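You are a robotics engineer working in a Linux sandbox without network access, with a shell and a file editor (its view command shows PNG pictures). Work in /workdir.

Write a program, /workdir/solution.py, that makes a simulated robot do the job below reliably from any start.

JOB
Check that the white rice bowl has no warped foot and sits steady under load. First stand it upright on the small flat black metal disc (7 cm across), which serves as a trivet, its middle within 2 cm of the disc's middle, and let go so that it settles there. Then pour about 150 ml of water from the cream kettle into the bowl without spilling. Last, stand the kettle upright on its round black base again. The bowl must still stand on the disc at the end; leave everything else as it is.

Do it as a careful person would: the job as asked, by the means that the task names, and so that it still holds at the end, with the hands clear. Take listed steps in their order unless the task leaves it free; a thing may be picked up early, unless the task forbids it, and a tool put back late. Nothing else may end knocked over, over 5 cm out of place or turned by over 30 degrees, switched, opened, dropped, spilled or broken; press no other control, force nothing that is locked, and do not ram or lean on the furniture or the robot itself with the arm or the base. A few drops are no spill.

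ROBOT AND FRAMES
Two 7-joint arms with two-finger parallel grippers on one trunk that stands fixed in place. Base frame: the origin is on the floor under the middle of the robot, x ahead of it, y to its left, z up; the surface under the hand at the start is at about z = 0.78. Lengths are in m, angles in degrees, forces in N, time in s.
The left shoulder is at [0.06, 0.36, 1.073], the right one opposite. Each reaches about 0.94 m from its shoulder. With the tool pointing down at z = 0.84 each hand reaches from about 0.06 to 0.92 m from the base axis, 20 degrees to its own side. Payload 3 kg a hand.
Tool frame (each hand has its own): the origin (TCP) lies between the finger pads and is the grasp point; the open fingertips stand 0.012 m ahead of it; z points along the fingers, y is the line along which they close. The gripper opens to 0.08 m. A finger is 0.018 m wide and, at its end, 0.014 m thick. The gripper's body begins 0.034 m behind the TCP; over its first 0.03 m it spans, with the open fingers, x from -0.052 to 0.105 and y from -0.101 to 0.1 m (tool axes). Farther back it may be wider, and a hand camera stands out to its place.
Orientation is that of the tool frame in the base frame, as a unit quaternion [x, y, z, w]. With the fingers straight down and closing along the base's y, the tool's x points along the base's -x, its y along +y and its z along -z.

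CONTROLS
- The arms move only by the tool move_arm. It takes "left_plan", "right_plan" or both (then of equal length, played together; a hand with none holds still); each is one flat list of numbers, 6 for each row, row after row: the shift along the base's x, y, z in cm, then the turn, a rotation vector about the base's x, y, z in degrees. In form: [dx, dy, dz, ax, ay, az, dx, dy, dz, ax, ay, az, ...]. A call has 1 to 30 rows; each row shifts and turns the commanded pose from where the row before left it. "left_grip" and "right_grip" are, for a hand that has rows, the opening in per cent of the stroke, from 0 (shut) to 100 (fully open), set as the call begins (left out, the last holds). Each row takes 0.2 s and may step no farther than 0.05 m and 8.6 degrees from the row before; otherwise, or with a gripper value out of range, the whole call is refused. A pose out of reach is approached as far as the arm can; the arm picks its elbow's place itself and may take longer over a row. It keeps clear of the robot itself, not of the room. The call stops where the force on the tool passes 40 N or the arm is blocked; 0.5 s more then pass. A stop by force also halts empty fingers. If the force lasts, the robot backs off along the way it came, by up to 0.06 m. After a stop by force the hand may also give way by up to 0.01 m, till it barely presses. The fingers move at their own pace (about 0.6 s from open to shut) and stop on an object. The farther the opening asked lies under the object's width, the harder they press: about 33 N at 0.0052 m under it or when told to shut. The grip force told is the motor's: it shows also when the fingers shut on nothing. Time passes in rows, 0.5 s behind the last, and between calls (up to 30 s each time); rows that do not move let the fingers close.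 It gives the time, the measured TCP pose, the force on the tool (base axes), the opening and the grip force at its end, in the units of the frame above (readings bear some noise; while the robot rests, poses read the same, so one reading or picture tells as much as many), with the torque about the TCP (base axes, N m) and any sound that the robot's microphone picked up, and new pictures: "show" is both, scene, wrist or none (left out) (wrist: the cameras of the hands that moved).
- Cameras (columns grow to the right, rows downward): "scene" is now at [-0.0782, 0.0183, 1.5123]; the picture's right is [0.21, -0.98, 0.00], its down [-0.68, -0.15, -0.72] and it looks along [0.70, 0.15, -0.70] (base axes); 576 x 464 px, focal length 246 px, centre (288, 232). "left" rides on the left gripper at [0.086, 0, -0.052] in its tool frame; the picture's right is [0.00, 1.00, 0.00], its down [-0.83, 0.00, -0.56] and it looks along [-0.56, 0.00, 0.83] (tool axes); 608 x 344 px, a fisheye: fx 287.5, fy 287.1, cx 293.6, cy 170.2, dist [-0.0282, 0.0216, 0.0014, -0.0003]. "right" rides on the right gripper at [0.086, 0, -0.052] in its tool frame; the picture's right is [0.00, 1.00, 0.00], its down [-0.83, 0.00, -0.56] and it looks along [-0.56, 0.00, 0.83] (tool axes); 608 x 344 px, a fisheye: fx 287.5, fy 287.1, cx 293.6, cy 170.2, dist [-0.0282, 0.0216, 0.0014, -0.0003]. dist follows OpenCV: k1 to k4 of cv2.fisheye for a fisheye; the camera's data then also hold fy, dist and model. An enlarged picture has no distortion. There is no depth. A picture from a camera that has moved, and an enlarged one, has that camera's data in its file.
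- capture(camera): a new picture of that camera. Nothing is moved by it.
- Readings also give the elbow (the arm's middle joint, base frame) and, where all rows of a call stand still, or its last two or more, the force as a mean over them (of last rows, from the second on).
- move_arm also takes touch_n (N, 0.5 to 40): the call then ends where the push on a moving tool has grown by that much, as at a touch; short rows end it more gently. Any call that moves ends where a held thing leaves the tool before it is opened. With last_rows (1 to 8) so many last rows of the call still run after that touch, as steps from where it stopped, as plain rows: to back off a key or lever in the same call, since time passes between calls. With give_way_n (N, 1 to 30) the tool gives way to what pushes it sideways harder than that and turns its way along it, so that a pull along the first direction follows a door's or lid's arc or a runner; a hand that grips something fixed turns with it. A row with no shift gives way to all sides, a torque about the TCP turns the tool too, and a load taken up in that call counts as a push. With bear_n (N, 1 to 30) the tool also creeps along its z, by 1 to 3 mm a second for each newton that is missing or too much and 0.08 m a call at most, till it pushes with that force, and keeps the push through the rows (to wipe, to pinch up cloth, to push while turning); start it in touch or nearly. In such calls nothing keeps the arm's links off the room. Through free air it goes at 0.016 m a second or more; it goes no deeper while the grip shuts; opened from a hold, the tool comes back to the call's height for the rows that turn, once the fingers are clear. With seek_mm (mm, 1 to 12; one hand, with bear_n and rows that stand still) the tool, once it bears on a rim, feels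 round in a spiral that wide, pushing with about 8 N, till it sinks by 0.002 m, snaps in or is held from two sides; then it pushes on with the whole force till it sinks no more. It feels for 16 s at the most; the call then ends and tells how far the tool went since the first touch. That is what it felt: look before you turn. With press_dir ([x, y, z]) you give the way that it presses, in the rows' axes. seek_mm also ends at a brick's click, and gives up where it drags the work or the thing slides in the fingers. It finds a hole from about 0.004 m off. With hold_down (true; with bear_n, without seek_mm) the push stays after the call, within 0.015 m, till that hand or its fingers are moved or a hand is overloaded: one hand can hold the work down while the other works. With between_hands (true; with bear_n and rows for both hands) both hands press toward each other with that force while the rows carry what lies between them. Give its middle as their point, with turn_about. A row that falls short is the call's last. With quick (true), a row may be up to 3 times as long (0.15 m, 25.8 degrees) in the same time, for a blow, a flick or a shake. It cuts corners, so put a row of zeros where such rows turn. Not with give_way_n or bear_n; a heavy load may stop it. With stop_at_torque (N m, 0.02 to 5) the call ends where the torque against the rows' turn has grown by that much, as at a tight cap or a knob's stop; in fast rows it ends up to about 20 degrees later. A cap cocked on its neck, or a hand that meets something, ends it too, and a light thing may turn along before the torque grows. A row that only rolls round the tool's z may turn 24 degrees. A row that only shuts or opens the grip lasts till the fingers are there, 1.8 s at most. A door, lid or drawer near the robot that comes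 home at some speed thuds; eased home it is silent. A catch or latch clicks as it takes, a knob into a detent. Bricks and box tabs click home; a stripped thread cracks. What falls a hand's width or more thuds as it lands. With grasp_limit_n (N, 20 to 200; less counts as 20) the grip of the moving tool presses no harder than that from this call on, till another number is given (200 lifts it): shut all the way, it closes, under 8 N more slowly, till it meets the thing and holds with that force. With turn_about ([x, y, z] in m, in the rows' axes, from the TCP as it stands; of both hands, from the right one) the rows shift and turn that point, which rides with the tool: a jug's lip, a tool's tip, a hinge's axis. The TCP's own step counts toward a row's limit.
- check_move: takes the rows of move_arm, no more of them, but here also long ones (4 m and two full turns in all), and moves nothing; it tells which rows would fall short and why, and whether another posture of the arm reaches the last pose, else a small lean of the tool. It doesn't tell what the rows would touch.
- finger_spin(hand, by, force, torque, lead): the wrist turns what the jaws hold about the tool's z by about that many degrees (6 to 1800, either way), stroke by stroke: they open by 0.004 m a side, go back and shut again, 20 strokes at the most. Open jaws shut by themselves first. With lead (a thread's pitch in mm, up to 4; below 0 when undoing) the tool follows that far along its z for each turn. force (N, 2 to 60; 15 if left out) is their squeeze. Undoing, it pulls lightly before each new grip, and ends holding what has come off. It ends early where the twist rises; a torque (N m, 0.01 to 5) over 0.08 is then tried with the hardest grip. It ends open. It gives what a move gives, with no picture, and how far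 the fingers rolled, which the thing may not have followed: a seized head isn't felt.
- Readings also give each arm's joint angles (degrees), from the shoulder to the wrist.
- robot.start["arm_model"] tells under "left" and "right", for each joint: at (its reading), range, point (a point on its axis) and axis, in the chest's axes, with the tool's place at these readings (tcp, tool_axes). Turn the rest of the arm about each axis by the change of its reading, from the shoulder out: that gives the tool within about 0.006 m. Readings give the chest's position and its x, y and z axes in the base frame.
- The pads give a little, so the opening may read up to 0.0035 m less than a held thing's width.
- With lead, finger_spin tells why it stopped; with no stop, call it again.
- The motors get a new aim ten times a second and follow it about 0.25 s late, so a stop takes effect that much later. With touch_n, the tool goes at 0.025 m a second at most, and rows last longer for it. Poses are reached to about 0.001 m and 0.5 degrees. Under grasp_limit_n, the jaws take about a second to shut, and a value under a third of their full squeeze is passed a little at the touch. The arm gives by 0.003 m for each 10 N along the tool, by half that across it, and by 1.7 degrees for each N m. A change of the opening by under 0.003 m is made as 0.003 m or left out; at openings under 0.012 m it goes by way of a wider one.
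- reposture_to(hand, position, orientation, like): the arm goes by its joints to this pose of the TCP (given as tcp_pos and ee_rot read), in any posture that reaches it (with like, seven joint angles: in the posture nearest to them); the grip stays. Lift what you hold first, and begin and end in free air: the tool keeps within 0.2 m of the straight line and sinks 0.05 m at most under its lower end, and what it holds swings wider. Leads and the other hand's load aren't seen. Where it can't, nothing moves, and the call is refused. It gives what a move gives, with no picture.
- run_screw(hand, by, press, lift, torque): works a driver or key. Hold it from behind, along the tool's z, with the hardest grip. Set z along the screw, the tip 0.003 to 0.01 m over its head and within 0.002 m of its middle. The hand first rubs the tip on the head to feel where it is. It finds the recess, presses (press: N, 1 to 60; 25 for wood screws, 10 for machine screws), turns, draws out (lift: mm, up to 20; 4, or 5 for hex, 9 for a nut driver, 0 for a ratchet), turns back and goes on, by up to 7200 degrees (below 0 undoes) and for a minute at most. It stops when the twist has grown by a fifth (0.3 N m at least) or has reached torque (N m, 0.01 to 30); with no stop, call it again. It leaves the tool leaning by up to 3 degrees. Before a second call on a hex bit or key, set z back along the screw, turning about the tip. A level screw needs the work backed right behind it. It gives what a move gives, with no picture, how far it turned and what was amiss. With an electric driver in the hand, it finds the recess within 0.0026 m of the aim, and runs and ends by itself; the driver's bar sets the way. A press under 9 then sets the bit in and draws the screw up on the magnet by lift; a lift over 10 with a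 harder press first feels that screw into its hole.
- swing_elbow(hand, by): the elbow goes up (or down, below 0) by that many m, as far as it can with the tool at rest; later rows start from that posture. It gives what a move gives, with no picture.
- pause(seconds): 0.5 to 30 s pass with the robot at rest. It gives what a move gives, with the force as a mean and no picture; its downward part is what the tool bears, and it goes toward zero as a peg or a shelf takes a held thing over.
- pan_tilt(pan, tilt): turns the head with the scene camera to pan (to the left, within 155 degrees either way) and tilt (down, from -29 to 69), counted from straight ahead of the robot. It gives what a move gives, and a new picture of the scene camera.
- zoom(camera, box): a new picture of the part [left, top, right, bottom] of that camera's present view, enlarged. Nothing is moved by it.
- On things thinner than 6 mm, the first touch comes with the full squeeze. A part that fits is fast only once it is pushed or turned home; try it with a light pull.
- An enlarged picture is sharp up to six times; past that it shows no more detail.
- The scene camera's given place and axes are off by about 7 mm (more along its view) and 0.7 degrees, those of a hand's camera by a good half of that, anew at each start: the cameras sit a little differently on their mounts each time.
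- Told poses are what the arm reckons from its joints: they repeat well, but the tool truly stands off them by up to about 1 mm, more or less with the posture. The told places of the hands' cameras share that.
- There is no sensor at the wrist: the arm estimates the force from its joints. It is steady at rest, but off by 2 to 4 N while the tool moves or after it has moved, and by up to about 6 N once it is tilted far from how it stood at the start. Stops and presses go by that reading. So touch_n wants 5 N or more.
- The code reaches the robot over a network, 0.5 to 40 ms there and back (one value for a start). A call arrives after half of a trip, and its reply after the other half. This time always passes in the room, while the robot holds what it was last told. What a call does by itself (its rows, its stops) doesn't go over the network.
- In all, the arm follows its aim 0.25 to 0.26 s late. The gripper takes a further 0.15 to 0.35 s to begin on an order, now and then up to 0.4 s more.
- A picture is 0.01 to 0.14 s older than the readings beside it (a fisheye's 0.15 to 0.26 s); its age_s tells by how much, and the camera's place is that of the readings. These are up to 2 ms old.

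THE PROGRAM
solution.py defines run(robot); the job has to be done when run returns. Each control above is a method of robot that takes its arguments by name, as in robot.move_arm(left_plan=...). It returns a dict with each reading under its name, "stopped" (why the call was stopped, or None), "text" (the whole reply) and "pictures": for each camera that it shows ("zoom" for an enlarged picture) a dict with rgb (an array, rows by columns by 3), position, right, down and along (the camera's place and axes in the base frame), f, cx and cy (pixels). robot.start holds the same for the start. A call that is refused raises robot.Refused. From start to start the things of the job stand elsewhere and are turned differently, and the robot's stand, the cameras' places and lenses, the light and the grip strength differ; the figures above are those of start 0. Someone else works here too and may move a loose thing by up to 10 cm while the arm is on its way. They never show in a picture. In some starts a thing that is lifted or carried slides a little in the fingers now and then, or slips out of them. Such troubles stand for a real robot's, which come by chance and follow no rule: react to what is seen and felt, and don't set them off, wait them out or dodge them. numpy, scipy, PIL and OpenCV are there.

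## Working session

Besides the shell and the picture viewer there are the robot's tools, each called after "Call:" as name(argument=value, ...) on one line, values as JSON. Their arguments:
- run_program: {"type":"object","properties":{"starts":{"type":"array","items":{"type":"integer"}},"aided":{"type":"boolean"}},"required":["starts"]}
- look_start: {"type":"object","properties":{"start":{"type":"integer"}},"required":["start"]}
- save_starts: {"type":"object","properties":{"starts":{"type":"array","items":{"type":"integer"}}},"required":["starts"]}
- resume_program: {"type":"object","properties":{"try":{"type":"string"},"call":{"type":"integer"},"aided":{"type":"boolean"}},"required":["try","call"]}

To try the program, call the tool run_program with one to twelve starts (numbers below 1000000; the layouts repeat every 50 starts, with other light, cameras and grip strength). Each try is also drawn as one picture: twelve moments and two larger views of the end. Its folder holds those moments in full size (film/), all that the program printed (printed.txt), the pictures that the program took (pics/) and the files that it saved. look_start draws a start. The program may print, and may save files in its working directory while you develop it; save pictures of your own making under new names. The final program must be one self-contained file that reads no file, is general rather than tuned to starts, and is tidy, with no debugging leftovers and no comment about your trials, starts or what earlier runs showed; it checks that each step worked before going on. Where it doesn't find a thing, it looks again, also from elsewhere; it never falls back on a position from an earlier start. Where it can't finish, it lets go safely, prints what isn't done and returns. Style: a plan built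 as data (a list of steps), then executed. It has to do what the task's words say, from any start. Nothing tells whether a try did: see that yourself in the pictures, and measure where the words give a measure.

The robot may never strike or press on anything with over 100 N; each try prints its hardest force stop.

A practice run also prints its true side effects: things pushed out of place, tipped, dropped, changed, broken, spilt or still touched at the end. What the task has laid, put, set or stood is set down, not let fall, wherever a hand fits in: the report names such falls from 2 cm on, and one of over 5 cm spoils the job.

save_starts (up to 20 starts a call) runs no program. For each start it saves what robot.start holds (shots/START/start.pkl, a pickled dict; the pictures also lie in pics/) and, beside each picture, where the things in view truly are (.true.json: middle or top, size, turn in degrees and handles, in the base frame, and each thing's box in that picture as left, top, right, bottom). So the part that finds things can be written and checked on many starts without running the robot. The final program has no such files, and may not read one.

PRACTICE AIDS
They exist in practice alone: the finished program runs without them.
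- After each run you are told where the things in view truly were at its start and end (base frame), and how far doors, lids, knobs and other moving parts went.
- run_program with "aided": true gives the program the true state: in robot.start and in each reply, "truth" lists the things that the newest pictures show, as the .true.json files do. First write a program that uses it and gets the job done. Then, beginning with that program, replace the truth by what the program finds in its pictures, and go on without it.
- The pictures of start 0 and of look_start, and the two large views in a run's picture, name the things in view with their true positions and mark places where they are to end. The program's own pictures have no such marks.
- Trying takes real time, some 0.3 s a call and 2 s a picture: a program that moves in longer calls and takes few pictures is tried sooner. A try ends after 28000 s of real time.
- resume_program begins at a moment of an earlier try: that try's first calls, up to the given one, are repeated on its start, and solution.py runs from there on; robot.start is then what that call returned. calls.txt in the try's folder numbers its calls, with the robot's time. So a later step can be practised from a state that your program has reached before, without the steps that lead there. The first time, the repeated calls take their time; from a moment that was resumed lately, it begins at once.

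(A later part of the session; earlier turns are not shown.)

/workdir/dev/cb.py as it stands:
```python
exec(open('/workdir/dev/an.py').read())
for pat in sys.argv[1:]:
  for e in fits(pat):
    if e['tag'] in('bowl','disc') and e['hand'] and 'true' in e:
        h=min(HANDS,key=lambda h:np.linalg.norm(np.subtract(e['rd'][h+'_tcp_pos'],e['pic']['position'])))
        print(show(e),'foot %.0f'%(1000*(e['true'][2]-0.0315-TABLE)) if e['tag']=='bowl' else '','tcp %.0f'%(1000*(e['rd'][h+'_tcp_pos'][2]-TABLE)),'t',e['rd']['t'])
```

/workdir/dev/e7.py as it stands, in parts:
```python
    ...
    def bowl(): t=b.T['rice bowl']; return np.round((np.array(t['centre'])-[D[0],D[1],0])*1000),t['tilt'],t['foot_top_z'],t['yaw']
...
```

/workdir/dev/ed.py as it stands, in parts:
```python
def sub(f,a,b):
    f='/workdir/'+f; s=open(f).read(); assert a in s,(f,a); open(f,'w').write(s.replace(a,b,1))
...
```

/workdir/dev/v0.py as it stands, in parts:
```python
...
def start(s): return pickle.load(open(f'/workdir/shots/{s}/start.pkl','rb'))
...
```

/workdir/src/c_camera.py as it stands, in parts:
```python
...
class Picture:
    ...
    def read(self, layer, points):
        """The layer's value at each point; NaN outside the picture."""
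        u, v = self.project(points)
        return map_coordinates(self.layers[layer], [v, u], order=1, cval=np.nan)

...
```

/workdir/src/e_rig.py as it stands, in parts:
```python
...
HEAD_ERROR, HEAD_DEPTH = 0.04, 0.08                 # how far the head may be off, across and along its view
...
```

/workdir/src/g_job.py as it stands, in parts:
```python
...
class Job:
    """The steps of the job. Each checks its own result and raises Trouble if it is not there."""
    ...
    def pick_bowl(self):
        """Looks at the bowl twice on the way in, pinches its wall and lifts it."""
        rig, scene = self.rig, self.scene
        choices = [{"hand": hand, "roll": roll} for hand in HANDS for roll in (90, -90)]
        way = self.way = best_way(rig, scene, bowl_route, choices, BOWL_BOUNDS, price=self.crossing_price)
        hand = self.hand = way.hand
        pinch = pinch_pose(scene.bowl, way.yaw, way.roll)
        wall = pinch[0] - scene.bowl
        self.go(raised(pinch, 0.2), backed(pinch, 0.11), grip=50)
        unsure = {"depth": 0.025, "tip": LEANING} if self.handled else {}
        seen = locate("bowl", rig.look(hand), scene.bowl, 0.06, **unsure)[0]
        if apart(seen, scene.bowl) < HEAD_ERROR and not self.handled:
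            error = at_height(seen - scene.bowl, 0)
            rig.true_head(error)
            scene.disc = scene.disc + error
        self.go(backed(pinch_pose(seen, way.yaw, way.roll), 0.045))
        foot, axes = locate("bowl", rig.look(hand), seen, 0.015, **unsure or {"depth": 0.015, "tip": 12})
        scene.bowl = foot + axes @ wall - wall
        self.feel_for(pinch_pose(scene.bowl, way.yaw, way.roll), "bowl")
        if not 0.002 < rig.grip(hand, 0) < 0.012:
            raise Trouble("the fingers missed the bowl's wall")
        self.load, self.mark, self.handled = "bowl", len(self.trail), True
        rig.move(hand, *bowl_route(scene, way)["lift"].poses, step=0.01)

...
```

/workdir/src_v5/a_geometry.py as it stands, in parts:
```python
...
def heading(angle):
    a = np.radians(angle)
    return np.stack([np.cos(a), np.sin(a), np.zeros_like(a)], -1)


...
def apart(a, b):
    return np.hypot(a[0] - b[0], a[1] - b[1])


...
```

```bash
cd /workdir; export OMP_NUM_THREADS=1; python - <<'P'
exec(open('dev/ed.py').read())
sub(G,'''        if apart(seen, scene.bowl) < HEAD_ERROR and not self.handled:
''','''        if self.handled or apart(seen, scene.bowl) < HEAD_ERROR:    # else someone has moved it meanwhile
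''')
P
awk 'length>120' src/*.py; sed -n '/def pick_bowl/,/def over_disc/p' src/g_job.py; cat > dev/x17.py <<'P'
# fault injection: the first placing is off by 24 mm, in a direction that depends on the start
ATTEMPTS=5
STOP_AT='plan_pouring'
_od=Job.over_disc; CNT=[0]
def over_disc(self,picture):
    p,R=_od(self,picture); CNT[0]+=1
    a=(self.rig.robot.start['left_tcp_pos'][0]*1e4*37)%360
    if CNT[0]==2: print('off toward',round(a))
    return (p+0.024*heading(a),R) if CNT[0]==2 else (p,R)
Job.over_disc=over_disc
_pb=Job.pick_bowl
def pick_bowl(self):
    t=SPY.T.get('rice bowl'); t and print('pick: true',t['centre'],'tilt',t['tilt'],'disc',SPY.T['burner cap']['centre'],'thought',self.scene.bowl.round(3),self.scene.disc.round(3)); _pb(self)
PLAN=[(n,pick_bowl if s is _pb else s,w) for n,s,w in PLAN]
P
./build.sh dev/x17.py dev/shim.py
```

```text
    def pick_bowl(self):
        """Looks at the bowl twice on the way in, pinches its wall and lifts it."""
        rig, scene = self.rig, self.scene
        choices = [{"hand": hand, "roll": roll} for hand in HANDS for roll in (90, -90)]
        way = self.way = best_way(rig, scene, bowl_route, choices, BOWL_BOUNDS, price=self.crossing_price)
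        hand = self.hand = way.hand
        pinch = pinch_pose(scene.bowl, way.yaw, way.roll)
        wall = pinch[0] - scene.bowl
        self.go(raised(pinch, 0.2), backed(pinch, 0.11), grip=50)
        unsure = {"depth": 0.025, "tip": LEANING} if self.handled else {}
        seen = locate("bowl", rig.look(hand), scene.bowl, 0.06, **unsure)[0]
        if self.handled or apart(seen, scene.bowl) < HEAD_ERROR:    # else someone has moved it meanwhile
            error = at_height(seen - scene.bowl, 0)
            rig.true_head(error)
            scene.disc = scene.disc + error
        self.go(backed(pinch_pose(seen, way.yaw, way.roll), 0.045))
        foot, axes = locate("bowl", rig.look(hand), seen, 0.015, **unsure or {"depth": 0.015, "tip": 12})
        scene.bowl = foot + axes @ wall - wall
        self.feel_for(pinch_pose(scene.bowl, way.yaw, way.roll), "bowl")
        if not 0.002 < rig.grip(hand, 0) < 0.012:
            raise Trouble("the fingers missed the bowl's wall")
        self.load, self.mark, self.handled = "bowl", len(self.trail), True
        rig.move(hand, *bowl_route(scene, way)["lift"].poses, step=0.01)

    def bowl_in_fingers(self, picture):
        if self.rig.opening(self.hand) < 0.002:
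            raise Trouble("the bowl has slipped out of the fingers")
        return held_bowl(picture, self.rig.pose(self.hand), self.way.roll)

    def carry_bowl(self):
        """Brings the bowl beside the disc. The hand goes higher by as much as the bowl slides down in it."""
        for place, axes in bowl_route(self.scene, self.way)["carry"].poses:
            foot = self.bowl_in_fingers(self.rig.look(self.hand))[0]
            here = raised(self.rig.pose(self.hand), TABLE + CARRY_HEIGHT - foot[2])
            self.go(here, (at_height(place, here[0][2]), axes), step=0.02, turn=4)

    def look_for_disc(self):
        """Finds the disc past the held bowl, from higher up if the bowl hides it. Returns the picture."""
        for reach in (0.06, 0.07, 0.08):
            picture = self.rig.look(self.hand)
            with suppress(Trouble):
                self.scene.disc = locate("disc", picture, self.scene.disc, reach, visible=0.7)[0]
                return picture
            self.go(raised(self.rig.pose(self.hand), 0.025), step=0.012)
        raise Trouble("the disc is not where it should be")

    def place_bowl(self):
        """Sets the bowl down on the disc by touch, lets go and looks how it has settled."""
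        rig, scene, hand = self.rig, self.scene, self.hand
        picture = self.look_for_disc()
        self.go(self.over_disc(picture), step=0.012, turn=3)
        over = self.over_disc(rig.look(hand))
        self.go(over, step=0.012, turn=3)
        height = self.lower_bowl(raised(over, -CARRY_HEIGHT))
        self.release_bowl()
        scene.bowl, axes = locate("bowl", rig.look(hand), scene.disc + DISC_HEIGHT * UP, 0.025, depth=0.02, tip=15)
        if apart(scene.bowl, scene.disc) > 0.012 or tilt(axes) > 10 or height < 0.006:
            raise Trouble("the bowl does not stand well on the disc")
        self.go_home()
        rig.true_head(scene.bowl - self.bowl_by_head(HEAD_ERROR)[0])
        self.placed = True

    def over_disc(self, picture):
1434 solution.py
```

Call:
run_program(starts=[226,203,204,207], aided=true)

```text
start 226: the program ran to its end; ended at 117 s after 83 calls; force stops 0; side effects: none; picture: runs/060_start226/film.png
truly, at the start (base frame, m): rice bowl middle [0.617, 0.167, 0.812], turned 89.0 degrees; burner cap middle [0.379, 0.462, 0.788], turned -54.0 degrees; kettle middle [0.79, -0.117, 0.894], turned -90.0 degrees; kettle lid middle [0.791, -0.089, 0.995], turned to -0.0 degrees (shut 0.0, open 82.0); kettle switch middle [0.693, -0.141, 0.818], turned to -0.0 degrees (shut 0.0, open 14.0); microwave power dial middle [0.59, 0.547, 0.974], turned to 180.0 degrees (shut 0.0, open 180.0); kettle base middle [0.79, -0.086, 0.791], turned -90.0 degrees; sponge middle [0.53, -0.3, 0.795]; microwave timer dial middle [0.59, 0.547, 0.877], turned to -0.0 degrees (shut 0.0, open 300.0); urn lid middle [0.691, -0.56, 1.187], turned -90.0 degrees; mug middle [0.713, 0.398, 0.828], turned -80.0 degrees;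 urn heat dial middle [0.582, -0.5, 0.831], turned to 180.0 degrees (shut 180.0, open 0.0); urn tap lever middle [0.535, -0.56, 0.953], turned to 0.0 degrees (shut 0.0, open 60.0); urn middle [0.665, -0.56, 0.975], turned -90.0 degrees
truly, at the end (base frame, m): rice bowl middle [0.381, 0.461, 0.828], turned 164.0 degrees; burner cap middle [0.379, 0.462, 0.788], turned -55.0 degrees; kettle middle [0.79, -0.117, 0.894], turned -90.0 degrees; kettle base top [0.79, -0.086, 0.797], turned 0.0 degrees; urn lid middle [0.691, -0.56, 1.187], turned -90.0 degrees; urn tap lever middle [0.535, -0.56, 0.953], turned to 0.0 degrees (shut 0.0, open 60.0); microwave power dial middle [0.59, 0.547, 0.974], turned to 180.0 degrees (shut 0.0, open 180.0)
truly, parts that move: kettle lid turns from 0 (shut) to 82 (open) degrees: -0 at the start, -0 to -0 on the way, -0 at the end; kettle switch turns from 0 (shut) to 14 (open) degrees: -0 at the start, -0 to -0 on the way, -0 at the end; microwave power dial turns from 0 (shut) to 180 (open) degrees: 180 at the start, 180 to 180 on the way, 180 at the end; microwave timer dial turns from 0 (shut) to 300 (open) degrees: -0 at the start, -0 to -0 on the way, -0 at the end; urn heat dial turns from 180 (shut) to 0 (open) degrees: 180 at the start, 180 to 180 on the way, 180 at the end; urn tap lever turns from 0 (shut) to 60 (open) degrees: 0 at the start, 0 to 0 on the way, 0 at the end; lunch box lid turns from 0 (shut) to 105 (open) degrees: -0 at the start, -0 to -0 on the way, -0 at the end; tea table left drawer slides from 0 (shut) to 320 (open) mm: -0 at the start, -0 to -0 on the way, -0 at the end
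pick: true [0.617, 0.167, 0.812] tilt 0 disc [0.379, 0.462, 0.788] thought [0.618 0.176 0.78 ] [0.377 0.47  0.78 ]
off toward 109
Could not stand the bowl on the disc: the bowl does not stand well on the disc.
pick: true [0.37, 0.49, 0.826] tilt 12 disc [0.379, 0.462, 0.788] thought [0.368 0.484 0.796] [0.379 0.463 0.78 ]
MOVED rice bowl [0.37, 0.49, 0.826] [0.376, 0.493, 0.835] call 61 t 85.5 [0.45 0.06]
end t 117.0 calls 83

start 203: the program ran to its end; ended at 142 s after 95 calls; force stops 0; side effects: none; picture: runs/060_start203/film.png
truly, at the start (base frame, m): rice bowl middle [0.621, 0.127, 0.812], turned 157.0 degrees; burner cap middle [0.481, 0.113, 0.788], turned -179.0 degrees; kettle middle [0.79, -0.097, 0.894], turned -90.0 degrees; kettle lid middle [0.791, -0.069, 0.995], turned to -0.0 degrees (shut 0.0, open 82.0); kettle switch middle [0.693, -0.121, 0.818], turned to -0.0 degrees (shut 0.0, open 14.0); microwave power dial middle [0.59, 0.547, 0.974], turned to 180.0 degrees (shut 0.0, open 180.0); sponge middle [0.53, -0.3, 0.795]; urn lid middle [0.691, -0.56, 1.187], turned -90.0 degrees; microwave timer dial middle [0.59, 0.547, 0.877], turned to -0.0 degrees (shut 0.0, open 300.0); kettle base middle [0.79, -0.066, 0.791], turned -90.0 degrees; urn tap lever middle [0.535, -0.56, 0.953], turned to 0.0 degrees (shut 0.0, open 60.0); urn heat dial middle [0.582, -0.5, 0.831], turned to 180.0 degrees (shut 180.0, open 0.0); mug middle [0.713, 0.418, 0.828], turned -80.0 degrees
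truly, at the end (base frame, m): rice bowl middle [0.527, 0.133, 0.821], turned 162.0 degrees; burner cap middle [0.481, 0.113, 0.788], turned -179.0 degrees; kettle middle [0.79, -0.097, 0.894], turned -90.0 degrees; urn lid middle [0.691, -0.56, 1.187], turned -90.0 degrees; urn tap lever middle [0.535, -0.56, 0.953], turned to 0.0 degrees (shut 0.0, open 60.0); microwave power dial middle [0.59, 0.547, 0.974], turned to 180.0 degrees (shut 0.0, open 180.0)
truly, parts that move: kettle lid turns from 0 (shut) to 82 (open) degrees: -0 at the start, -0 to -0 on the way, -0 at the end; kettle switch turns from 0 (shut) to 14 (open) degrees: -0 at the start, -0 to -0 on the way, -0 at the end; microwave power dial turns from 0 (shut) to 180 (open) degrees: 180 at the start, 180 to 180 on the way, 180 at the end; microwave timer dial turns from 0 (shut) to 300 (open) degrees: -0 at the start, -0 to -0 on the way, -0 at the end; urn tap lever turns from 0 (shut) to 60 (open) degrees: 0 at the start, 0 to 0 on the way, 0 at the end; urn heat dial turns from 180 (shut) to 0 (open) degrees: 180 at the start, 180 to 180 on the way, 180 at the end
pick: true [0.621, 0.127, 0.812] tilt 0 disc [0.481, 0.113, 0.788] thought [0.611 0.123 0.78 ] [0.474 0.108 0.78 ]
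off toward 37
Could not stand the bowl on the disc: the bowl is not where it should be.
pick: true [0.527, 0.133, 0.821] tilt 25 disc [0.481, 0.113, 0.788] thought [0.527 0.131 0.78 ] [0.483 0.112 0.78 ]
Could not pick up the bowl: the bowl is not where it should be.
pick: true [0.527, 0.133, 0.821] tilt 25 disc [0.481, 0.113, 0.788] thought [0.511 0.13  0.78 ] [0.467 0.112 0.78 ]
Could not pick up the bowl: the bowl is not where it should be.
pick: true [0.527, 0.133, 0.821] tilt 25 disc [0.481, 0.113, 0.788] thought [0.51  0.131 0.78 ] [0.466 0.112 0.78 ]
Could not pick up the bowl: the bowl is not where it should be.
pick: true [0.527, 0.133, 0.821] tilt 25 disc [0.481, 0.113, 0.788] thought [0.511 0.13  0.78 ] [0.467 0.111 0.78 ]
Could not pick up the bowl: the bowl is not where it should be.
Not done: standing the bowl on the disc; pouring 150 ml into the bowl
end t 141.7 calls 95

start 204: the program ran to its end; ended at 109 s after 73 calls; force stops 0; side effects: none; picture: runs/060_start204/film.png
truly, at the start (base frame, m): rice bowl middle [0.555, 0.112, 0.812], turned 132.0 degrees; burner cap middle [0.379, -0.144, 0.788], turned -19.0 degrees; kettle middle [0.79, -0.369, 0.894], turned -90.0 degrees; urn tap lever middle [0.535, -0.61, 0.953], turned to 0.0 degrees (shut 0.0, open 60.0); sponge middle [0.53, -0.35, 0.795]; kettle lid middle [0.791, -0.341, 0.995], turned to -0.0 degrees (shut 0.0, open 82.0); urn heat dial middle [0.582, -0.55, 0.831], turned to 180.0 degrees (shut 180.0, open 0.0); kettle switch middle [0.693, -0.393, 0.818], turned to -0.0 degrees (shut 0.0, open 14.0); mug middle [0.713, 0.146, 0.828], turned -80.0 degrees; microwave power dial middle [0.59, 0.497, 0.974], turned to 180.0 degrees (shut 0.0, open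 180.0); urn middle [0.665, -0.61, 0.975], turned -90.0 degrees; mug middle [0.849, 0.145, 0.828], turned -92.0 degrees; microwave timer dial middle [0.59, 0.497, 0.877], turned to -0.0 degrees (shut 0.0, open 300.0); kettle base middle [0.79, -0.338, 0.791], turned -90.0 degrees; mug middle [0.846, 0.021, 0.828], turned -103.0 degrees; tea towel middle [0.371, -0.653, 0.781], its own corners [[0.291, -0.5, 0.782], [0.289, -0.796, 0.781], [0.442, -0.803, 0.781], [0.444, -0.507, 0.782]], 100% lying open
truly, at the end (base frame, m): rice bowl middle [0.384, -0.151, 0.828], turned 84.0 degrees; burner cap middle [0.379, -0.144, 0.788], turned -19.0 degrees; kettle middle [0.79, -0.369, 0.894], turned -90.0 degrees; urn lid middle [0.691, -0.61, 1.187], turned -90.0 degrees; urn tap lever middle [0.535, -0.61, 0.953], turned to 0.0 degrees (shut 0.0, open 60.0); microwave power dial middle [0.59, 0.497, 0.974], turned to 180.0 degrees (shut 0.0, open 180.0)
truly, parts that move: urn tap lever turns from 0 (shut) to 60 (open) degrees: 0 at the start, 0 to 0 on the way, 0 at the end; kettle lid turns from 0 (shut) to 82 (open) degrees: -0 at the start, -0 to -0 on the way, -0 at the end; urn heat dial turns from 180 (shut) to 0 (open) degrees: 180 at the start, 180 to 180 on the way, 180 at the end; kettle switch turns from 0 (shut) to 14 (open) degrees: -0 at the start, -0 to -0 on the way, -0 at the end; microwave power dial turns from 0 (shut) to 180 (open) degrees: 180 at the start, 180 to 180 on the way, 180 at the end; microwave timer dial turns from 0 (shut) to 300 (open) degrees: -0 at the start, -0 to -0 on the way, -0 at the end; tea table right drawer slides from 0 (shut) to 320 (open) mm: 0 at the start, 0 to 0 on the way, 0 at the end
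pick: true [0.555, 0.112, 0.812] tilt 0 disc [0.379, -0.144, 0.788] thought [0.567 0.121 0.78 ] [ 0.387 -0.138  0.78 ]
off toward 263
Could not stand the bowl on the disc: the bowl does not stand well on the disc.
pick: true [0.38, -0.174, 0.825] tilt 7 disc [0.379, -0.144, 0.788] thought [ 0.375 -0.171  0.796] [ 0.38  -0.145  0.78 ]
end t 108.5 calls 73

start 207: the program ran to its end; ended at 114 s after 76 calls; force stops 0; side effects: none; picture: runs/060_start207/film.png
truly, at the start (base frame, m): rice bowl middle [0.734, -0.045, 0.812], turned 4.0 degrees; burner cap middle [0.495, 0.332, 0.788], turned -13.0 degrees; kettle middle [0.84, -0.267, 0.894], turned -90.0 degrees; kettle lid middle [0.841, -0.239, 0.995], turned to -0.0 degrees (shut 0.0, open 82.0); urn lid middle [0.741, -0.56, 1.187], turned -90.0 degrees; mug middle [0.763, 0.248, 0.828], turned -80.0 degrees; urn tap lever middle [0.585, -0.56, 0.953], turned to 0.0 degrees (shut 0.0, open 60.0); sponge middle [0.58, -0.3, 0.795]; kettle switch middle [0.743, -0.291, 0.818], turned to -0.0 degrees (shut 0.0, open 14.0); urn heat dial middle [0.632, -0.5, 0.831], turned to 180.0 degrees (shut 180.0, open 0.0); microwave power dial middle [0.64, 0.547, 0.974], turned to 180.0 degrees (shut 0.0, open 180.0); mug middle [0.896, 0.123, 0.828], turned -103.0 degrees; urn middle [0.715, -0.56, 0.975], turned -90.0 degrees; mug middle [0.899, 0.247, 0.828], turned -92.0 degrees; microwave timer dial middle [0.64, 0.547, 0.877], turned to -0.0 degrees (shut 0.0, open 300.0); kettle base middle [0.84, -0.236, 0.791], turned -90.0 degrees
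truly, at the end (base frame, m): rice bowl middle [0.493, 0.334, 0.828], turned 65.0 degrees; burner cap middle [0.495, 0.332, 0.788], turned -13.0 degrees; kettle middle [0.84, -0.267, 0.894], turned -90.0 degrees; urn tap lever middle [0.585, -0.56, 0.953], turned to 0.0 degrees (shut 0.0, open 60.0); urn lid middle [0.741, -0.56, 1.187], turned -90.0 degrees; microwave power dial middle [0.64, 0.547, 0.974], turned to 180.0 degrees (shut 0.0, open 180.0)
truly, parts that move: kettle lid turns from 0 (shut) to 82 (open) degrees: -0 at the start, -0 to -0 on the way, -0 at the end; urn tap lever turns from 0 (shut) to 60 (open) degrees: 0 at the start, 0 to 0 on the way, 0 at the end; kettle switch turns from 0 (shut) to 14 (open) degrees: -0 at the start, -0 to -0 on the way, -0 at the end; urn heat dial turns from 180 (shut) to 0 (open) degrees: 180 at the start, 180 to 180 on the way, 180 at the end; microwave power dial turns from 0 (shut) to 180 (open) degrees: 180 at the start, 180 to 180 on the way, 180 at the end; microwave timer dial turns from 0 (shut) to 300 (open) degrees: -0 at the start, -0 to -0 on the way, -0 at the end; lunch box lid turns from 0 (shut) to 105 (open) degrees: -0 at the start, -0 to -0 on the way, -0 at the end; tea table left drawer slides from 0 (shut) to 320 (open) mm: -0 at the start, -0 to -0 on the way, -0 at the end
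pick: true [0.734, -0.045, 0.812] tilt 0 disc [0.495, 0.332, 0.788] thought [ 0.734 -0.047  0.78 ] [0.491 0.322 0.78 ]
off toward 170
Could not stand the bowl on the disc: the bowl is not where it should be.
pick: true [0.442, 0.35, 0.819] tilt 19 disc [0.495, 0.332, 0.788] thought [0.441 0.336 0.796] [0.496 0.333 0.78 ]
MOVED rice bowl [0.442, 0.35, 0.819] [0.448, 0.351, 0.822] call 53 t 82.5 [0.5  0.06]
end t 113.8 calls 76
```

```bash
cd /workdir; wc -l src/*.py; cat build.sh; cat dev/x17.py; python dev/cb.py 060_start203 | tail -60
```

```text
  158 src/a_geometry.py
  179 src/b_arm.py
  107 src/c_camera.py
  187 src/d_things.py
  108 src/e_rig.py
  114 src/f_routes.py
  491 src/g_job.py
 1344 total
#!/bin/bash
# usage: build.sh [extra dev files]
cd /workdir
python - "$@" <<'P'
import glob,sys
parts=[open(f).read().strip('\n') for f in sorted(glob.glob('src/*.py'))+sys.argv[1:]]
open('solution.py','w').write('\n\n\n'.join(parts)+'\n')
P
python -c "import solution" && wc -l solution.py
# fault injection: the first placing is off by 24 mm, in a direction that depends on the start
ATTEMPTS=5
STOP_AT='plan_pouring'
_od=Job.over_disc; CNT=[0]
def over_disc(self,picture):
    p,R=_od(self,picture); CNT[0]+=1
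    a=(self.rig.robot.start['left_tcp_pos'][0]*1e4*37)%360
    if CNT[0]==2: print('off toward',round(a))
    return (p+0.024*heading(a),R) if CNT[0]==2 else (p,R)
Job.over_disc=over_disc
_pb=Job.pick_bowl
def pick_bowl(self):
    t=SPY.T.get('rice bowl'); t and print('pick: true',t['centre'],'tilt',t['tilt'],'disc',SPY.T['burner cap']['centre'],'thought',self.scene.bowl.round(3),self.scene.disc.round(3)); _pb(self)
PLAN=[(n,pick_bowl if s is _pb else s,w) for n,s,w in PLAN]
060 203  8 pick_bowl/pick_bowl      bowl   H n2 q0.44 err   -1   -0   -1   tilt  0.0/0 foot 1 tcp 153 t 20.6
060 203  9 pick_bowl/pick_bowl      bowl   H n5 q0.45 err   -1   -0    1   tilt  1.0/0 foot 1 tcp 92 t 22.7
060 203 10 rry_bowl/bowl_in_fingers bowl   H n5 q0.52 err   -2    2    3   tilt  1.5/0 foot 40 tcp 90 t 30.3
060 203 11 rry_bowl/bowl_in_fingers bowl   H n5 q0.49 err   -2   -0    2   tilt  1.0/1 foot 36 tcp 86 t 33.2
060 203 12 place_bowl/look_for_disc disc   H n2 q0.60 err    0   -0   -0   tilt  0.0/0  tcp 88 t 36.1
060 203 13 ver_disc/bowl_in_fingers bowl   H n5 q0.47 err   -2    1    3   tilt  0.8/0 foot 37 tcp 88 t 36.1
060 203 14 ver_disc/bowl_in_fingers bowl   H n5 q0.49 err   -4    3    3   tilt  0.9/1 foot 38 tcp 88 t 39.0
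060 203 15 place_bowl               bowl   H n5 q0.16 err  -35   12   22   tilt 12.0/25 foot 9 tcp 171 t 49.1
060 203 24 pick_bowl/pick_bowl      bowl   H n5 q0.41 err   -4    2    6   tilt 25.1/25 foot 9 tcp 154 t 67.7
060 203 25 pick_bowl/pick_bowl      bowl   H n5 q0.24 err  -10    6    8   tilt 25.0/25 foot 9 tcp 110 t 70.0
060 203 34 pick_bowl/pick_bowl      bowl   H n5 q0.37 err   -5    2    6   tilt 24.9/25 foot 9 tcp 154 t 89.5
060 203 35 pick_bowl/pick_bowl      bowl   H n5 q0.24 err  -11    7    9   tilt 25.3/25 foot 9 tcp 111 t 91.7
060 203 44 pick_bowl/pick_bowl      bowl   H n5 q0.36 err   -3    1    5   tilt 24.9/25 foot 9 tcp 155 t 110.6
060 203 45 pick_bowl/pick_bowl      bowl   H n5 q0.24 err  -10    7    9   tilt 25.1/25 foot 9 tcp 109 t 112.8
060 203 54 pick_bowl/pick_bowl      bowl   H n5 q0.38 err   -4    2    6   tilt 24.8/25 foot 9 tcp 154 t 131.2
060 203 55 pick_bowl/pick_bowl      bowl   H n5 q0.23 err   -6    4    6   tilt 24.8/25 foot 9 tcp 110 t 133.5
```

```bash
cd /workdir; cat src/g_job.py
```

```text
# ---------------------------------------------------------------- the job

HEAD_POSES = [(5, 45), (25, 50), (-15, 50), (5, 62)]
LONGEST_STROKE = 38
LEANING = 30                                    # how far a bowl may lean once it has been put down badly
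DRY_DIP, LAST_DIP = 64, 106                     # the hand's dips between which the kettle pours
# Where to stop pouring for 150 ml: a pool looks smaller while it first fills, and larger while it is topped up.
FIRST_LEVEL, LAST_LEVEL = 135, 163
LEAST_ML = 138
ATTEMPTS = 12


class Job:
    """The steps of the job. Each checks its own result and raises Trouble if it is not there."""

    def __init__(self, robot):
        self.rig = Rig(robot)
        self.scene = SimpleNamespace()  # where the things were last seen
        self.hand = self.way = None     # the working hand, and its way with the bowl or the kettle
        self.trail = []                 # that hand's poses since it left its home pose
        self.load, self.mark = None, 0  # what it holds, and how long the trail was when it took that
        self.hang = None                # the pose of the held kettle in the tool frame
        self.tilts = []                 # the kettle's tilt at each pose of the trail
        self.handled = False            # whether the bowl has been lifted
        self.placed = False             # whether it stands well on the disc
        self.water = 0.0                # the ml in it
        self.seated = True              # whether the kettle stands well on its base

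    # ------------------------------------------------------------ there and back

    def go(self, *poses, **options):
        for pose in poses:
            self.trail.append(self.rig.pose(self.hand))
            self.rig.move(self.hand, pose, **options)

    def feel_for(self, pose, name):
        self.trail.append(self.rig.pose(self.hand))
        touched = self.rig.move(self.hand, pose, step=0.01, touch_n=8)
        if touched and np.linalg.norm(self.rig.pose(self.hand)[0] - pose[0]) > 0.006:
            raise Trouble(f"the hand touched something on its way to the {name}")

    def go_back(self, mark=0, **options):
        """Retraces the trail down to a mark, leaving out poses that the arm cannot take again."""
        while back := self.trail[mark:]:
            try:
                self.rig.move(self.hand, *back[::-1], **options)
                del self.trail[mark:]
            except Trouble as trouble:
                nearest = np.argmin([unlike(self.rig.pose(self.hand), pose) for pose in back])
                del self.trail[mark + nearest:]
                if not isinstance(trouble, OutOfReach):
                    raise

    def go_home(self):
        self.go_back()
        self.rig.straighten(self.hand)

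    def let_go(self):
        """Sets down what the hand holds, where it came from, and takes the hand home."""
        if self.load == "kettle":
            self.lower_kettle()
        elif self.load == "bowl":
            if self.rig.opening(self.hand) > 0.002:
                self.go_back(self.mark, step=0.02, turn=4)
                self.lower_bowl(raised(self.rig.pose(self.hand), -CARRY_HEIGHT - 0.005))
            self.release_bowl()
        else:
            self.rig.grip(self.hand, 60)
        self.go_home()

    # ------------------------------------------------------------ looking round

    def clear_view(self):
        for hand in HANDS:
            p, home = self.rig.pose(hand)[0], home_pose(hand)
            if apart(p, home[0]) > 0.02:
                self.rig.move(hand, (np.array([0.38, p[1], home[0][2]]), home[1]), home, step=0.04)
            self.rig.straighten(hand)

    def survey(self):
        """Finds the things with the head, which turns elsewhere while one of them is missing."""
        rig, scene = self.rig, self.scene
        for pan, down in HEAD_POSES:
            rig.turn_head(pan, down)
            view = Overview(rig.head)
            self.placed = self.placed and self.bowl_stands()
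            if not self.placed:
                disc = self.find(view, "disc", TABLE)
                bowl = self.find(view, "bowl", TABLE + (0 if disc else DISC_HEIGHT), tip=LEANING * self.handled)
                covered = bowl and self.handled and apart(bowl[0], scene.disc) < 0.11
                if not bowl or not (disc or covered):
                    continue
                scene.bowl, scene.disc = bowl[0], disc[0] if disc else scene.disc
            kettle = self.find(view, "kettle", SEAT, yaws=range(0, 360, 60), turn=35)
            if kettle:
                self.note_kettle(kettle)
                scene.urn, scene.clutter, scene.eye = next(view.candidates("urn")), view.clutter(), rig.head.eye
                return
        raise Trouble("the bowl, the disc or the kettle is not to be seen")

    def find(self, view, name, z, **freedom):
        """The pose of a thing at the first likely place that a close look bears out."""
        for place in view.candidates(name):
            with suppress(Trouble):
                return self.rig.spot(name, at_height(place, z), 0.04, **freedom)
        return None

    def bowl_stands(self):
        """Whether the head still sees the bowl where it was stood on the disc."""
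        with suppress(Trouble):
            return apart(self.rig.spot("bowl", self.scene.bowl, 0.02, tip=10)[0], self.scene.bowl) < 0.012
        return False

    def bowl_picture(self):
        return self.rig.zoom(self.scene.bowl + 0.04 * UP, 0.1)

    def bowl_by_head(self, reach):
        """The pose of the bowl on the disc, with its distance from its size."""
        return locate("bowl", self.bowl_picture(), self.scene.bowl, reach, depth=HEAD_DEPTH, tip=10)

    def note_kettle(self, pose):
        self.scene.kettle, self.scene.spout = pose[0], bearing(pose[1][:, 0])

    def look_at_kettle(self, reach, turn):
        """Finds the standing kettle anew with the hand's camera, and returns the picture."""
        picture = self.rig.look(self.hand)
        self.note_kettle(locate("kettle", picture, self.scene.kettle, reach, 0.6, yaw=self.scene.spout, turn=turn))
        return picture

    # ------------------------------------------------------------ the bowl

    def crossing_price(self, way):
        """What it costs to carry the bowl across the disc to the place where the hand looks for it."""
        toward_camera = tool_axes(way.last_yaw, PINCH_DIP, way.roll)[..., 0]
        return 0.1 * (1 + toward_camera @ unit(self.scene.bowl - self.scene.disc))

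    def pick_bowl(self):
        """Looks at the bowl twice on the way in, pinches its wall and lifts it."""
        rig, scene = self.rig, self.scene
        choices = [{"hand": hand, "roll": roll} for hand in HANDS for roll in (90, -90)]
        way = self.way = best_way(rig, scene, bowl_route, choices, BOWL_BOUNDS, price=self.crossing_price)
        hand = self.hand = way.hand
        pinch = pinch_pose(scene.bowl, way.yaw, way.roll)
        wall = pinch[0] - scene.bowl
        self.go(raised(pinch, 0.2), backed(pinch, 0.11), grip=50)
        unsure = {"depth": 0.025, "tip": LEANING} if self.handled else {}
        seen = locate("bowl", rig.look(hand), scene.bowl, 0.06, **unsure)[0]
        if self.handled or apart(seen, scene.bowl) < HEAD_ERROR:    # else someone has moved it meanwhile
            error = at_height(seen - scene.bowl, 0)
            rig.true_head(error)
            scene.disc = scene.disc + error
        self.go(backed(pinch_pose(seen, way.yaw, way.roll), 0.045))
        foot, axes = locate("bowl", rig.look(hand), seen, 0.015, **unsure or {"depth": 0.015, "tip": 12})
        scene.bowl = foot + axes @ wall - wall
        self.feel_for(pinch_pose(scene.bowl, way.yaw, way.roll), "bowl")
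        if not 0.002 < rig.grip(hand, 0) < 0.012:
            raise Trouble("the fingers missed the bowl's wall")
        self.load, self.mark, self.handled = "bowl", len(self.trail), True
        rig.move(hand, *bowl_route(scene, way)["lift"].poses, step=0.01)

    def bowl_in_fingers(self, picture):
        if self.rig.opening(self.hand) < 0.002:
            raise Trouble("the bowl has slipped out of the fingers")
        return held_bowl(picture, self.rig.pose(self.hand), self.way.roll)

    def carry_bowl(self):
        """Brings the bowl beside the disc. The hand goes higher by as much as the bowl slides down in it."""
        for place, axes in bowl_route(self.scene, self.way)["carry"].poses:
            foot = self.bowl_in_fingers(self.rig.look(self.hand))[0]
            here = raised(self.rig.pose(self.hand), TABLE + CARRY_HEIGHT - foot[2])
            self.go(here, (at_height(place, here[0][2]), axes), step=0.02, turn=4)

    def look_for_disc(self):
        """Finds the disc past the held bowl, from higher up if the bowl hides it. Returns the picture."""
        for reach in (0.06, 0.07, 0.08):
            picture = self.rig.look(self.hand)
            with suppress(Trouble):
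                self.scene.disc = locate("disc", picture, self.scene.disc, reach, visible=0.7)[0]
                return picture
            self.go(raised(self.rig.pose(self.hand), 0.025), step=0.012)
        raise Trouble("the disc is not where it should be")

    def place_bowl(self):
        """Sets the bowl down on the disc by touch, lets go and looks how it has settled."""
        rig, scene, hand = self.rig, self.scene, self.hand
        picture = self.look_for_disc()
        self.go(self.over_disc(picture), step=0.012, turn=3)
        over = self.over_disc(rig.look(hand))
        self.go(over, step=0.012, turn=3)
        height = self.lower_bowl(raised(over, -CARRY_HEIGHT))
        self.release_bowl()
        scene.bowl, axes = locate("bowl", rig.look(hand), scene.disc + DISC_HEIGHT * UP, 0.025, depth=0.02, tip=15)
        if apart(scene.bowl, scene.disc) > 0.012 or tilt(axes) > 10 or height < 0.006:
            raise Trouble("the bowl does not stand well on the disc")
        self.go_home()
        rig.true_head(scene.bowl - self.bowl_by_head(HEAD_ERROR)[0])
        self.placed = True

    def over_disc(self, picture):
        """The tool's pose that holds the bowl level over the disc, however it hangs in the fingers."""
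        p, R = self.rig.pose(self.hand)
        foot, axes = self.bowl_in_fingers(picture)
        level = swing(axes[:, 2], UP)
        return at_height(self.scene.disc, TABLE + CARRY_HEIGHT) + level @ (p - foot), level @ R

    def lower_bowl(self, down):
        """Lowers the bowl till it bears on something. Tells how far above the aim that was."""
        self.rig.move(self.hand, down, step=0.003, touch_n=5)
        return self.rig.pose(self.hand)[0][2] - down[0][2]

    def release_bowl(self):
        rig, hand = self.rig, self.hand
        there = rig.pose(hand)
        rig.grip(hand, 40)
        self.load = None
        self.trail[1:] = [raised(there, 0.2)]
        rig.move(hand, backed(there, 0.04), step=0.012)
        rig.move(hand, backed(there, 0.11))

    def check_bowl(self):
        if not self.placed:
            raise Trouble("the bowl has left its place on the disc")

    # ------------------------------------------------------------ turning the kettle

    def turning_price(self, way):
        """What it costs to turn the kettle, on its base and in the air, and to draw it nearer."""
        twist = np.abs(wrap(way.spout - self.scene.spout)) * (1 if self.seated else 100)
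        return 0.001 * (twist + np.abs(way.wait_yaw - way.spout) + np.abs(way.last_turn)) + 150 * way.nearer

    def plan_pouring(self):
        self.way = best_way(self.rig, self.scene, kettle_route, [{"hand": hand} for hand in HANDS],
                            {"spout": (-60, 60), **KETTLE_BOUNDS}, (160, 12), self.turning_price)

    def next_stroke(self):
        """How far to turn the kettle next; 0 once it stands as planned."""
        left = wrap(self.way.spout - self.scene.spout)
        return np.sign(left) * min(abs(left) + 1, LONGEST_STROKE) if abs(left) > 3 and self.seated else 0

    def turn_kettle(self):
        """The knob may slip in the fingers, so the hand looks at the kettle after each stroke."""
        scene = self.scene
        for _ in range(10):
            if not self.next_stroke():
                return
            choices = [{"hand": hand, "by": self.next_stroke()} for hand in HANDS]
            way = best_way(self.rig, scene, twist_route, choices, TWIST_BOUNDS)
            self.hand = way.hand
            self.go(stroke_route(scene, way, scene.spout)["approach"].poses[0], grip=60)
            self.look_at_kettle(0.04, 15)
            for _ in range(4):
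                way.by = self.next_stroke()
                if way.by:
                    self.stroke(way)
            self.go_home()
        raise Trouble("the kettle does not turn on its base")

    def stroke(self, way):
        rig, scene, hand = self.rig, self.scene, self.hand
        self.go(stroke_route(scene, way, scene.spout)["approach"].poses[-1])
        self.look_at_kettle(0.012, 0)
        legs = stroke_route(scene, way, scene.spout)
        knob, *arc = legs["turn"].poses
        self.feel_for(knob, "lid's knob")
        if not 0.015 < rig.grip(hand, 0) < 0.03:
            raise Trouble("the fingers missed the lid's knob")
        self.trail[1:] = legs["leave"].poses[::-1]
        rig.move(hand, *arc, turn=4)
        rig.grip(hand, 60)
        self.go_back(1)
        scene.spout += way.by / 2
        self.look_at_kettle(0.015, abs(way.by) / 2 + 8)

    # ------------------------------------------------------------ pouring

    def plan_again(self):
        """Fits the way to the kettle as it now stands, and looks at bowl and base while nothing hides them."""
        self.check_bowl()
        rig, scene = self.rig, self.scene
        self.way = best_way(rig, scene, kettle_route, [{"hand": self.way.hand, "spout": scene.spout}],
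                            KETTLE_BOUNDS, (120, 8), self.turning_price, guess=self.way)
        scene.bowl_by_head, scene.base_by_head = self.bowl_by_head(0.015), rig.spot("base", scene.kettle, 0.03)[0]

    def face_handle(self):
        scene, self.hand = self.scene, self.way.hand
        self.go(*kettle_route(scene, self.way)["approach"].poses, grip=70)
        self.look_at_kettle(0.04, 15)
        self.go(backed(hook_pose(scene.kettle, scene.spout), HOOK_BACK))
        if not self.rig.reaches(self.hand, [backed(hook_pose(scene.kettle, scene.spout), -0.002)]):
            self.draw_kettle()

    def draw_kettle(self):
        """Pinches the handle's bar and draws the kettle a little nearer. Its base comes along."""
        rig, scene, hand = self.rig, self.scene, self.hand
        pinch = backed(hook_pose(scene.kettle, scene.spout), -BAR[0] - HOOK_OUT)
        self.feel_for(pinch, "handle")
        rig.grip(hand, 0)
        rig.move(hand, backed(pinch, DRAW), step=0.002)
        rig.grip(hand, 70)
        self.go_back(len(self.trail) - 1, step=0.012)
        self.look_at_kettle(DRAW + 0.01, 10)

    def lift_kettle(self):
        """Shuts the fingers behind the handle, so that its bar is caught however weak their grip is."""
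        rig, scene, hand = self.rig, self.scene, self.hand
        scene.base = locate("base", self.look_at_kettle(0.012, 6), scene.kettle, 0.03, visible=0.6)[0]
        self.way.spout, self.way.nearer = scene.spout, 0
        self.feel_for(hook_pose(scene.kettle, scene.spout), "handle")
        rig.grip(hand, 0, grasp_limit_n=20, give_way_n=6)
        if rig.grip(hand, 0, grasp_limit_n=200) > 0.004:
            raise Trouble("the fingers did not shut behind the handle")
        self.load, self.mark, self.seated = "kettle", len(self.trail), False
        wedged = rig.pose(hand)[0], tool_axes(scene.spout, -WEDGED)
        rig.move(hand, wedged, raised(wedged, 0.04), step=0.006, turn=1.5)
        self.look_at_load()
        rig.move(hand, kettle_route(scene, self.way)["lift"].poses[-1], step=0.02, turn=3)

    def look_at_load(self, picture=None, quick=False):
        """Notes how the kettle hangs. If it has slid far it would swing freely, and must be taken anew."""
        self.hang = held_kettle(picture or self.rig.look(self.hand), self.rig.pose(self.hand), quick)
        if slide_of(self.hang) > 0.02:
            raise Trouble("the kettle has slid in the hand")

    def kettle_axes(self):
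        return self.rig.pose(self.hand)[1] @ self.hang[1]

    def carry_kettle(self):
        """Brings the lip over the bowl, and makes sure that the bowl has not stirred meanwhile."""
        self.go(*kettle_route(self.scene, self.way)["carry"].poses, step=0.02, turn=3)
        self.look_at_load()
        self.tip(35, step=0.02, turn=3)
        self.tip(46, step=0.015, turn=2)
        foot, axes = self.scene.bowl_by_head
        match = fit(self.bowl_picture(), bowl_model, lambda dx, dy: (foot + vectors(dx, dy, 0.0), axes), [0.002] * 2)
        accepted("bowl", match, 0.7)

    def tip(self, dip, **pace):
        """Tips the hand with the kettle's lip over the bowl, and sees how the kettle hangs then."""
        rig, hand = self.rig, self.hand
        del self.tilts[len(self.trail):]
        self.tilts += [tilt(self.kettle_axes())] * (len(self.trail) + 1 - len(self.tilts))
        self.go(pour_pose(self.scene.bowl, self.way.wait_yaw + self.way.last_turn, dip, self.hang),
                show="wrist", **pace)
        self.look_at_load(rig.picture(hand), quick=True)

    def gauge(self):
        return water_in(self.bowl_picture(), self.scene.bowl_by_head)

    def pour(self):
        """Pours, tips back, measures the still pool, and tops it up if it is short."""
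        dry_dip = DRY_DIP
        for _ in range(4):
            self.pour_to(np.clip(self.water + 45, FIRST_LEVEL, LAST_LEVEL), dry_dip)
            dry_dip = dip_of(self.rig.pose(self.hand)[1]) - 2
            dry = np.flatnonzero(np.array(self.tilts) < tilt(self.kettle_axes()) - 5)
            self.go_back(max([self.mark + 2, *dry]), step=0.02, turn=3.5)
            self.rig.rest(4)
            self.look_at_load(quick=True)
            self.water = self.gauge()
            if self.water >= LEAST_ML:
                return
        raise Trouble(f"only {self.water:.0f} ml are in the bowl")

    def pour_to(self, level, dry_dip):
        """Tips the kettle on whenever the water runs too slowly, till the pool is about to reach the level.
        Up to dry_dip no water is expected."""
        rig, hand = self.rig, self.hand
        flow, settled = 0, True
        for _ in range(150):
            dip, missing, then = dip_of(rig.pose(hand)[1]), level - self.water, rig.readings["t"]
            if flow >= missing or dip > LAST_DIP:
                return
            if flow > missing / 6 or not settled:
                settled = True
                rig.rest(0.5)
            else:
                settled = self.water == 0 or dip < dry_dip - 3
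                self.tip(dip + np.clip(max(dry_dip - dip, missing / 45), 0.8, 3), step=0.01, turn=1.5)
            lapse = rig.readings["t"] - then
            water = self.gauge() or self.water + flow * lapse
            flow, self.water = (flow + (water - self.water) / lapse) / 2, water

    # ------------------------------------------------------------ putting the kettle back

    def return_kettle(self):
        """Looks whether the base has been moved, sets the kettle on it and checks its seat."""
        rig, scene = self.rig, self.scene
        if len(self.trail) > self.mark + 1:
            self.go_back(self.mark + 1, step=0.02, turn=3.5)
            with suppress(Trouble):
                shift = rig.spot("base", scene.base_by_head, 0.11)[0] - scene.base_by_head
                if np.linalg.norm(shift) > 0.004:
                    scene.base = scene.base + shift
        self.lower_kettle()
        scene.kettle = scene.base
        picture = self.look_at_kettle(0.02, 8)
        if apart(scene.kettle, locate("base", picture, scene.base, 0.02, visible=0.6)[0]) > 0.008:
            raise Trouble("the kettle does not stand well on its base")
        self.seated = True
        self.go_back()

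    def lower_kettle(self):
        """Stands the held kettle on its base, lets go and backs off."""
        rig, hand, scene = self.rig, self.hand, self.scene
        self.go_back(self.mark, step=0.02, turn=3)
        for height, pace in ((0.02, {"step": 0.012}), (-0.015, {"step": 0.003, "touch_n": 12})):
            self.hang = usual_hang(0)
            with suppress(Trouble):
                self.look_at_load()
            R = swing(self.kettle_axes()[:, 2], UP) @ rig.pose(hand)[1]
            p = scene.base + height * UP - R @ self.hang[0]
            rig.move(hand, (at_height(p, max(p[2], rig.pose(hand)[0][2] - 0.05)), R), (p, R), turn=2, **pace)
        hook = rig.pose(hand)[0], tool_axes(scene.spout, 0)
        rig.move(hand, hook, turn=1.5)
        rig.grip(hand, 70)
        self.load = None
        del self.trail[self.mark - 1:]
        rig.move(hand, backed(hook, HOOK_BACK), step=0.012)


# ---------------------------------------------------------------- the plan

def always(job):
    return True


def hand_out(job):
    return bool(job.trail)


def bowl_astray(job):
    return not job.placed


def water_short(job):
    return job.water < LEAST_ML


def kettle_astray(job):
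    return not job.seated


def kettle_wanted(job):
    return water_short(job) or kettle_astray(job)


LET_GO = ("let go and take the hand back", Job.let_go, hand_out)
PLAN = [  # what is to be done, how, and when it is still needed
    LET_GO,
    ("clear the view of the counter", Job.clear_view, always),
    ("find the things", Job.survey, bowl_astray),
    ("pick up the bowl", Job.pick_bowl, bowl_astray),
    ("carry the bowl to the disc", Job.carry_bowl, bowl_astray),
    ("stand the bowl on the disc", Job.place_bowl, bowl_astray),
    ("look at the things again", Job.survey, always),
    ("check that the bowl stands on the disc", Job.check_bowl, always),
    ("choose a hand and a way for the kettle", Job.plan_pouring, kettle_wanted),
    ("turn the kettle's handle toward that hand", Job.turn_kettle, kettle_wanted),
    ("look at the turned kettle", Job.survey, kettle_wanted),
    ("fit the way to the turned kettle", Job.plan_again, kettle_wanted),
    ("bring the hand to the kettle's handle", Job.face_handle, kettle_wanted),
    ("lift the kettle", Job.lift_kettle, kettle_wanted),
    ("carry the kettle to the bowl", Job.carry_kettle, water_short),
    ("pour 150 ml into the bowl", Job.pour, water_short),
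    ("stand the kettle on its base", Job.return_kettle, kettle_astray),
    ("look at the result", Job.survey, always),
    ("check that the bowl still stands on the disc", Job.check_bowl, always),
]
GOALS = [("standing the bowl on the disc", bowl_astray), ("pouring 150 ml into the bowl", water_short),
         ("standing the kettle on its base", kettle_astray), ("taking the hand clear", hand_out)]


def carry_out(job, plan):
    """Runs the steps that are still needed. Tells whether all of them worked."""
    for name, step, needed in plan:
        try:
            if needed(job):
                step(job)
        except (Trouble, job.rig.robot.Refused) as trouble:
            print(f"Could not {name}: {trouble}.")
            return False
    return True


def run(robot):
    job = Job(robot)
    if any(carry_out(job, PLAN) for _ in range(ATTEMPTS)):
        print(f"Done: the bowl stands on the disc with about {job.water:.0f} ml, the kettle on its base.")
    else:
        carry_out(job, [LET_GO])
        print("Not done:", "; ".join(goal for goal, missed in GOALS if missed(job)) or "the last check")
```

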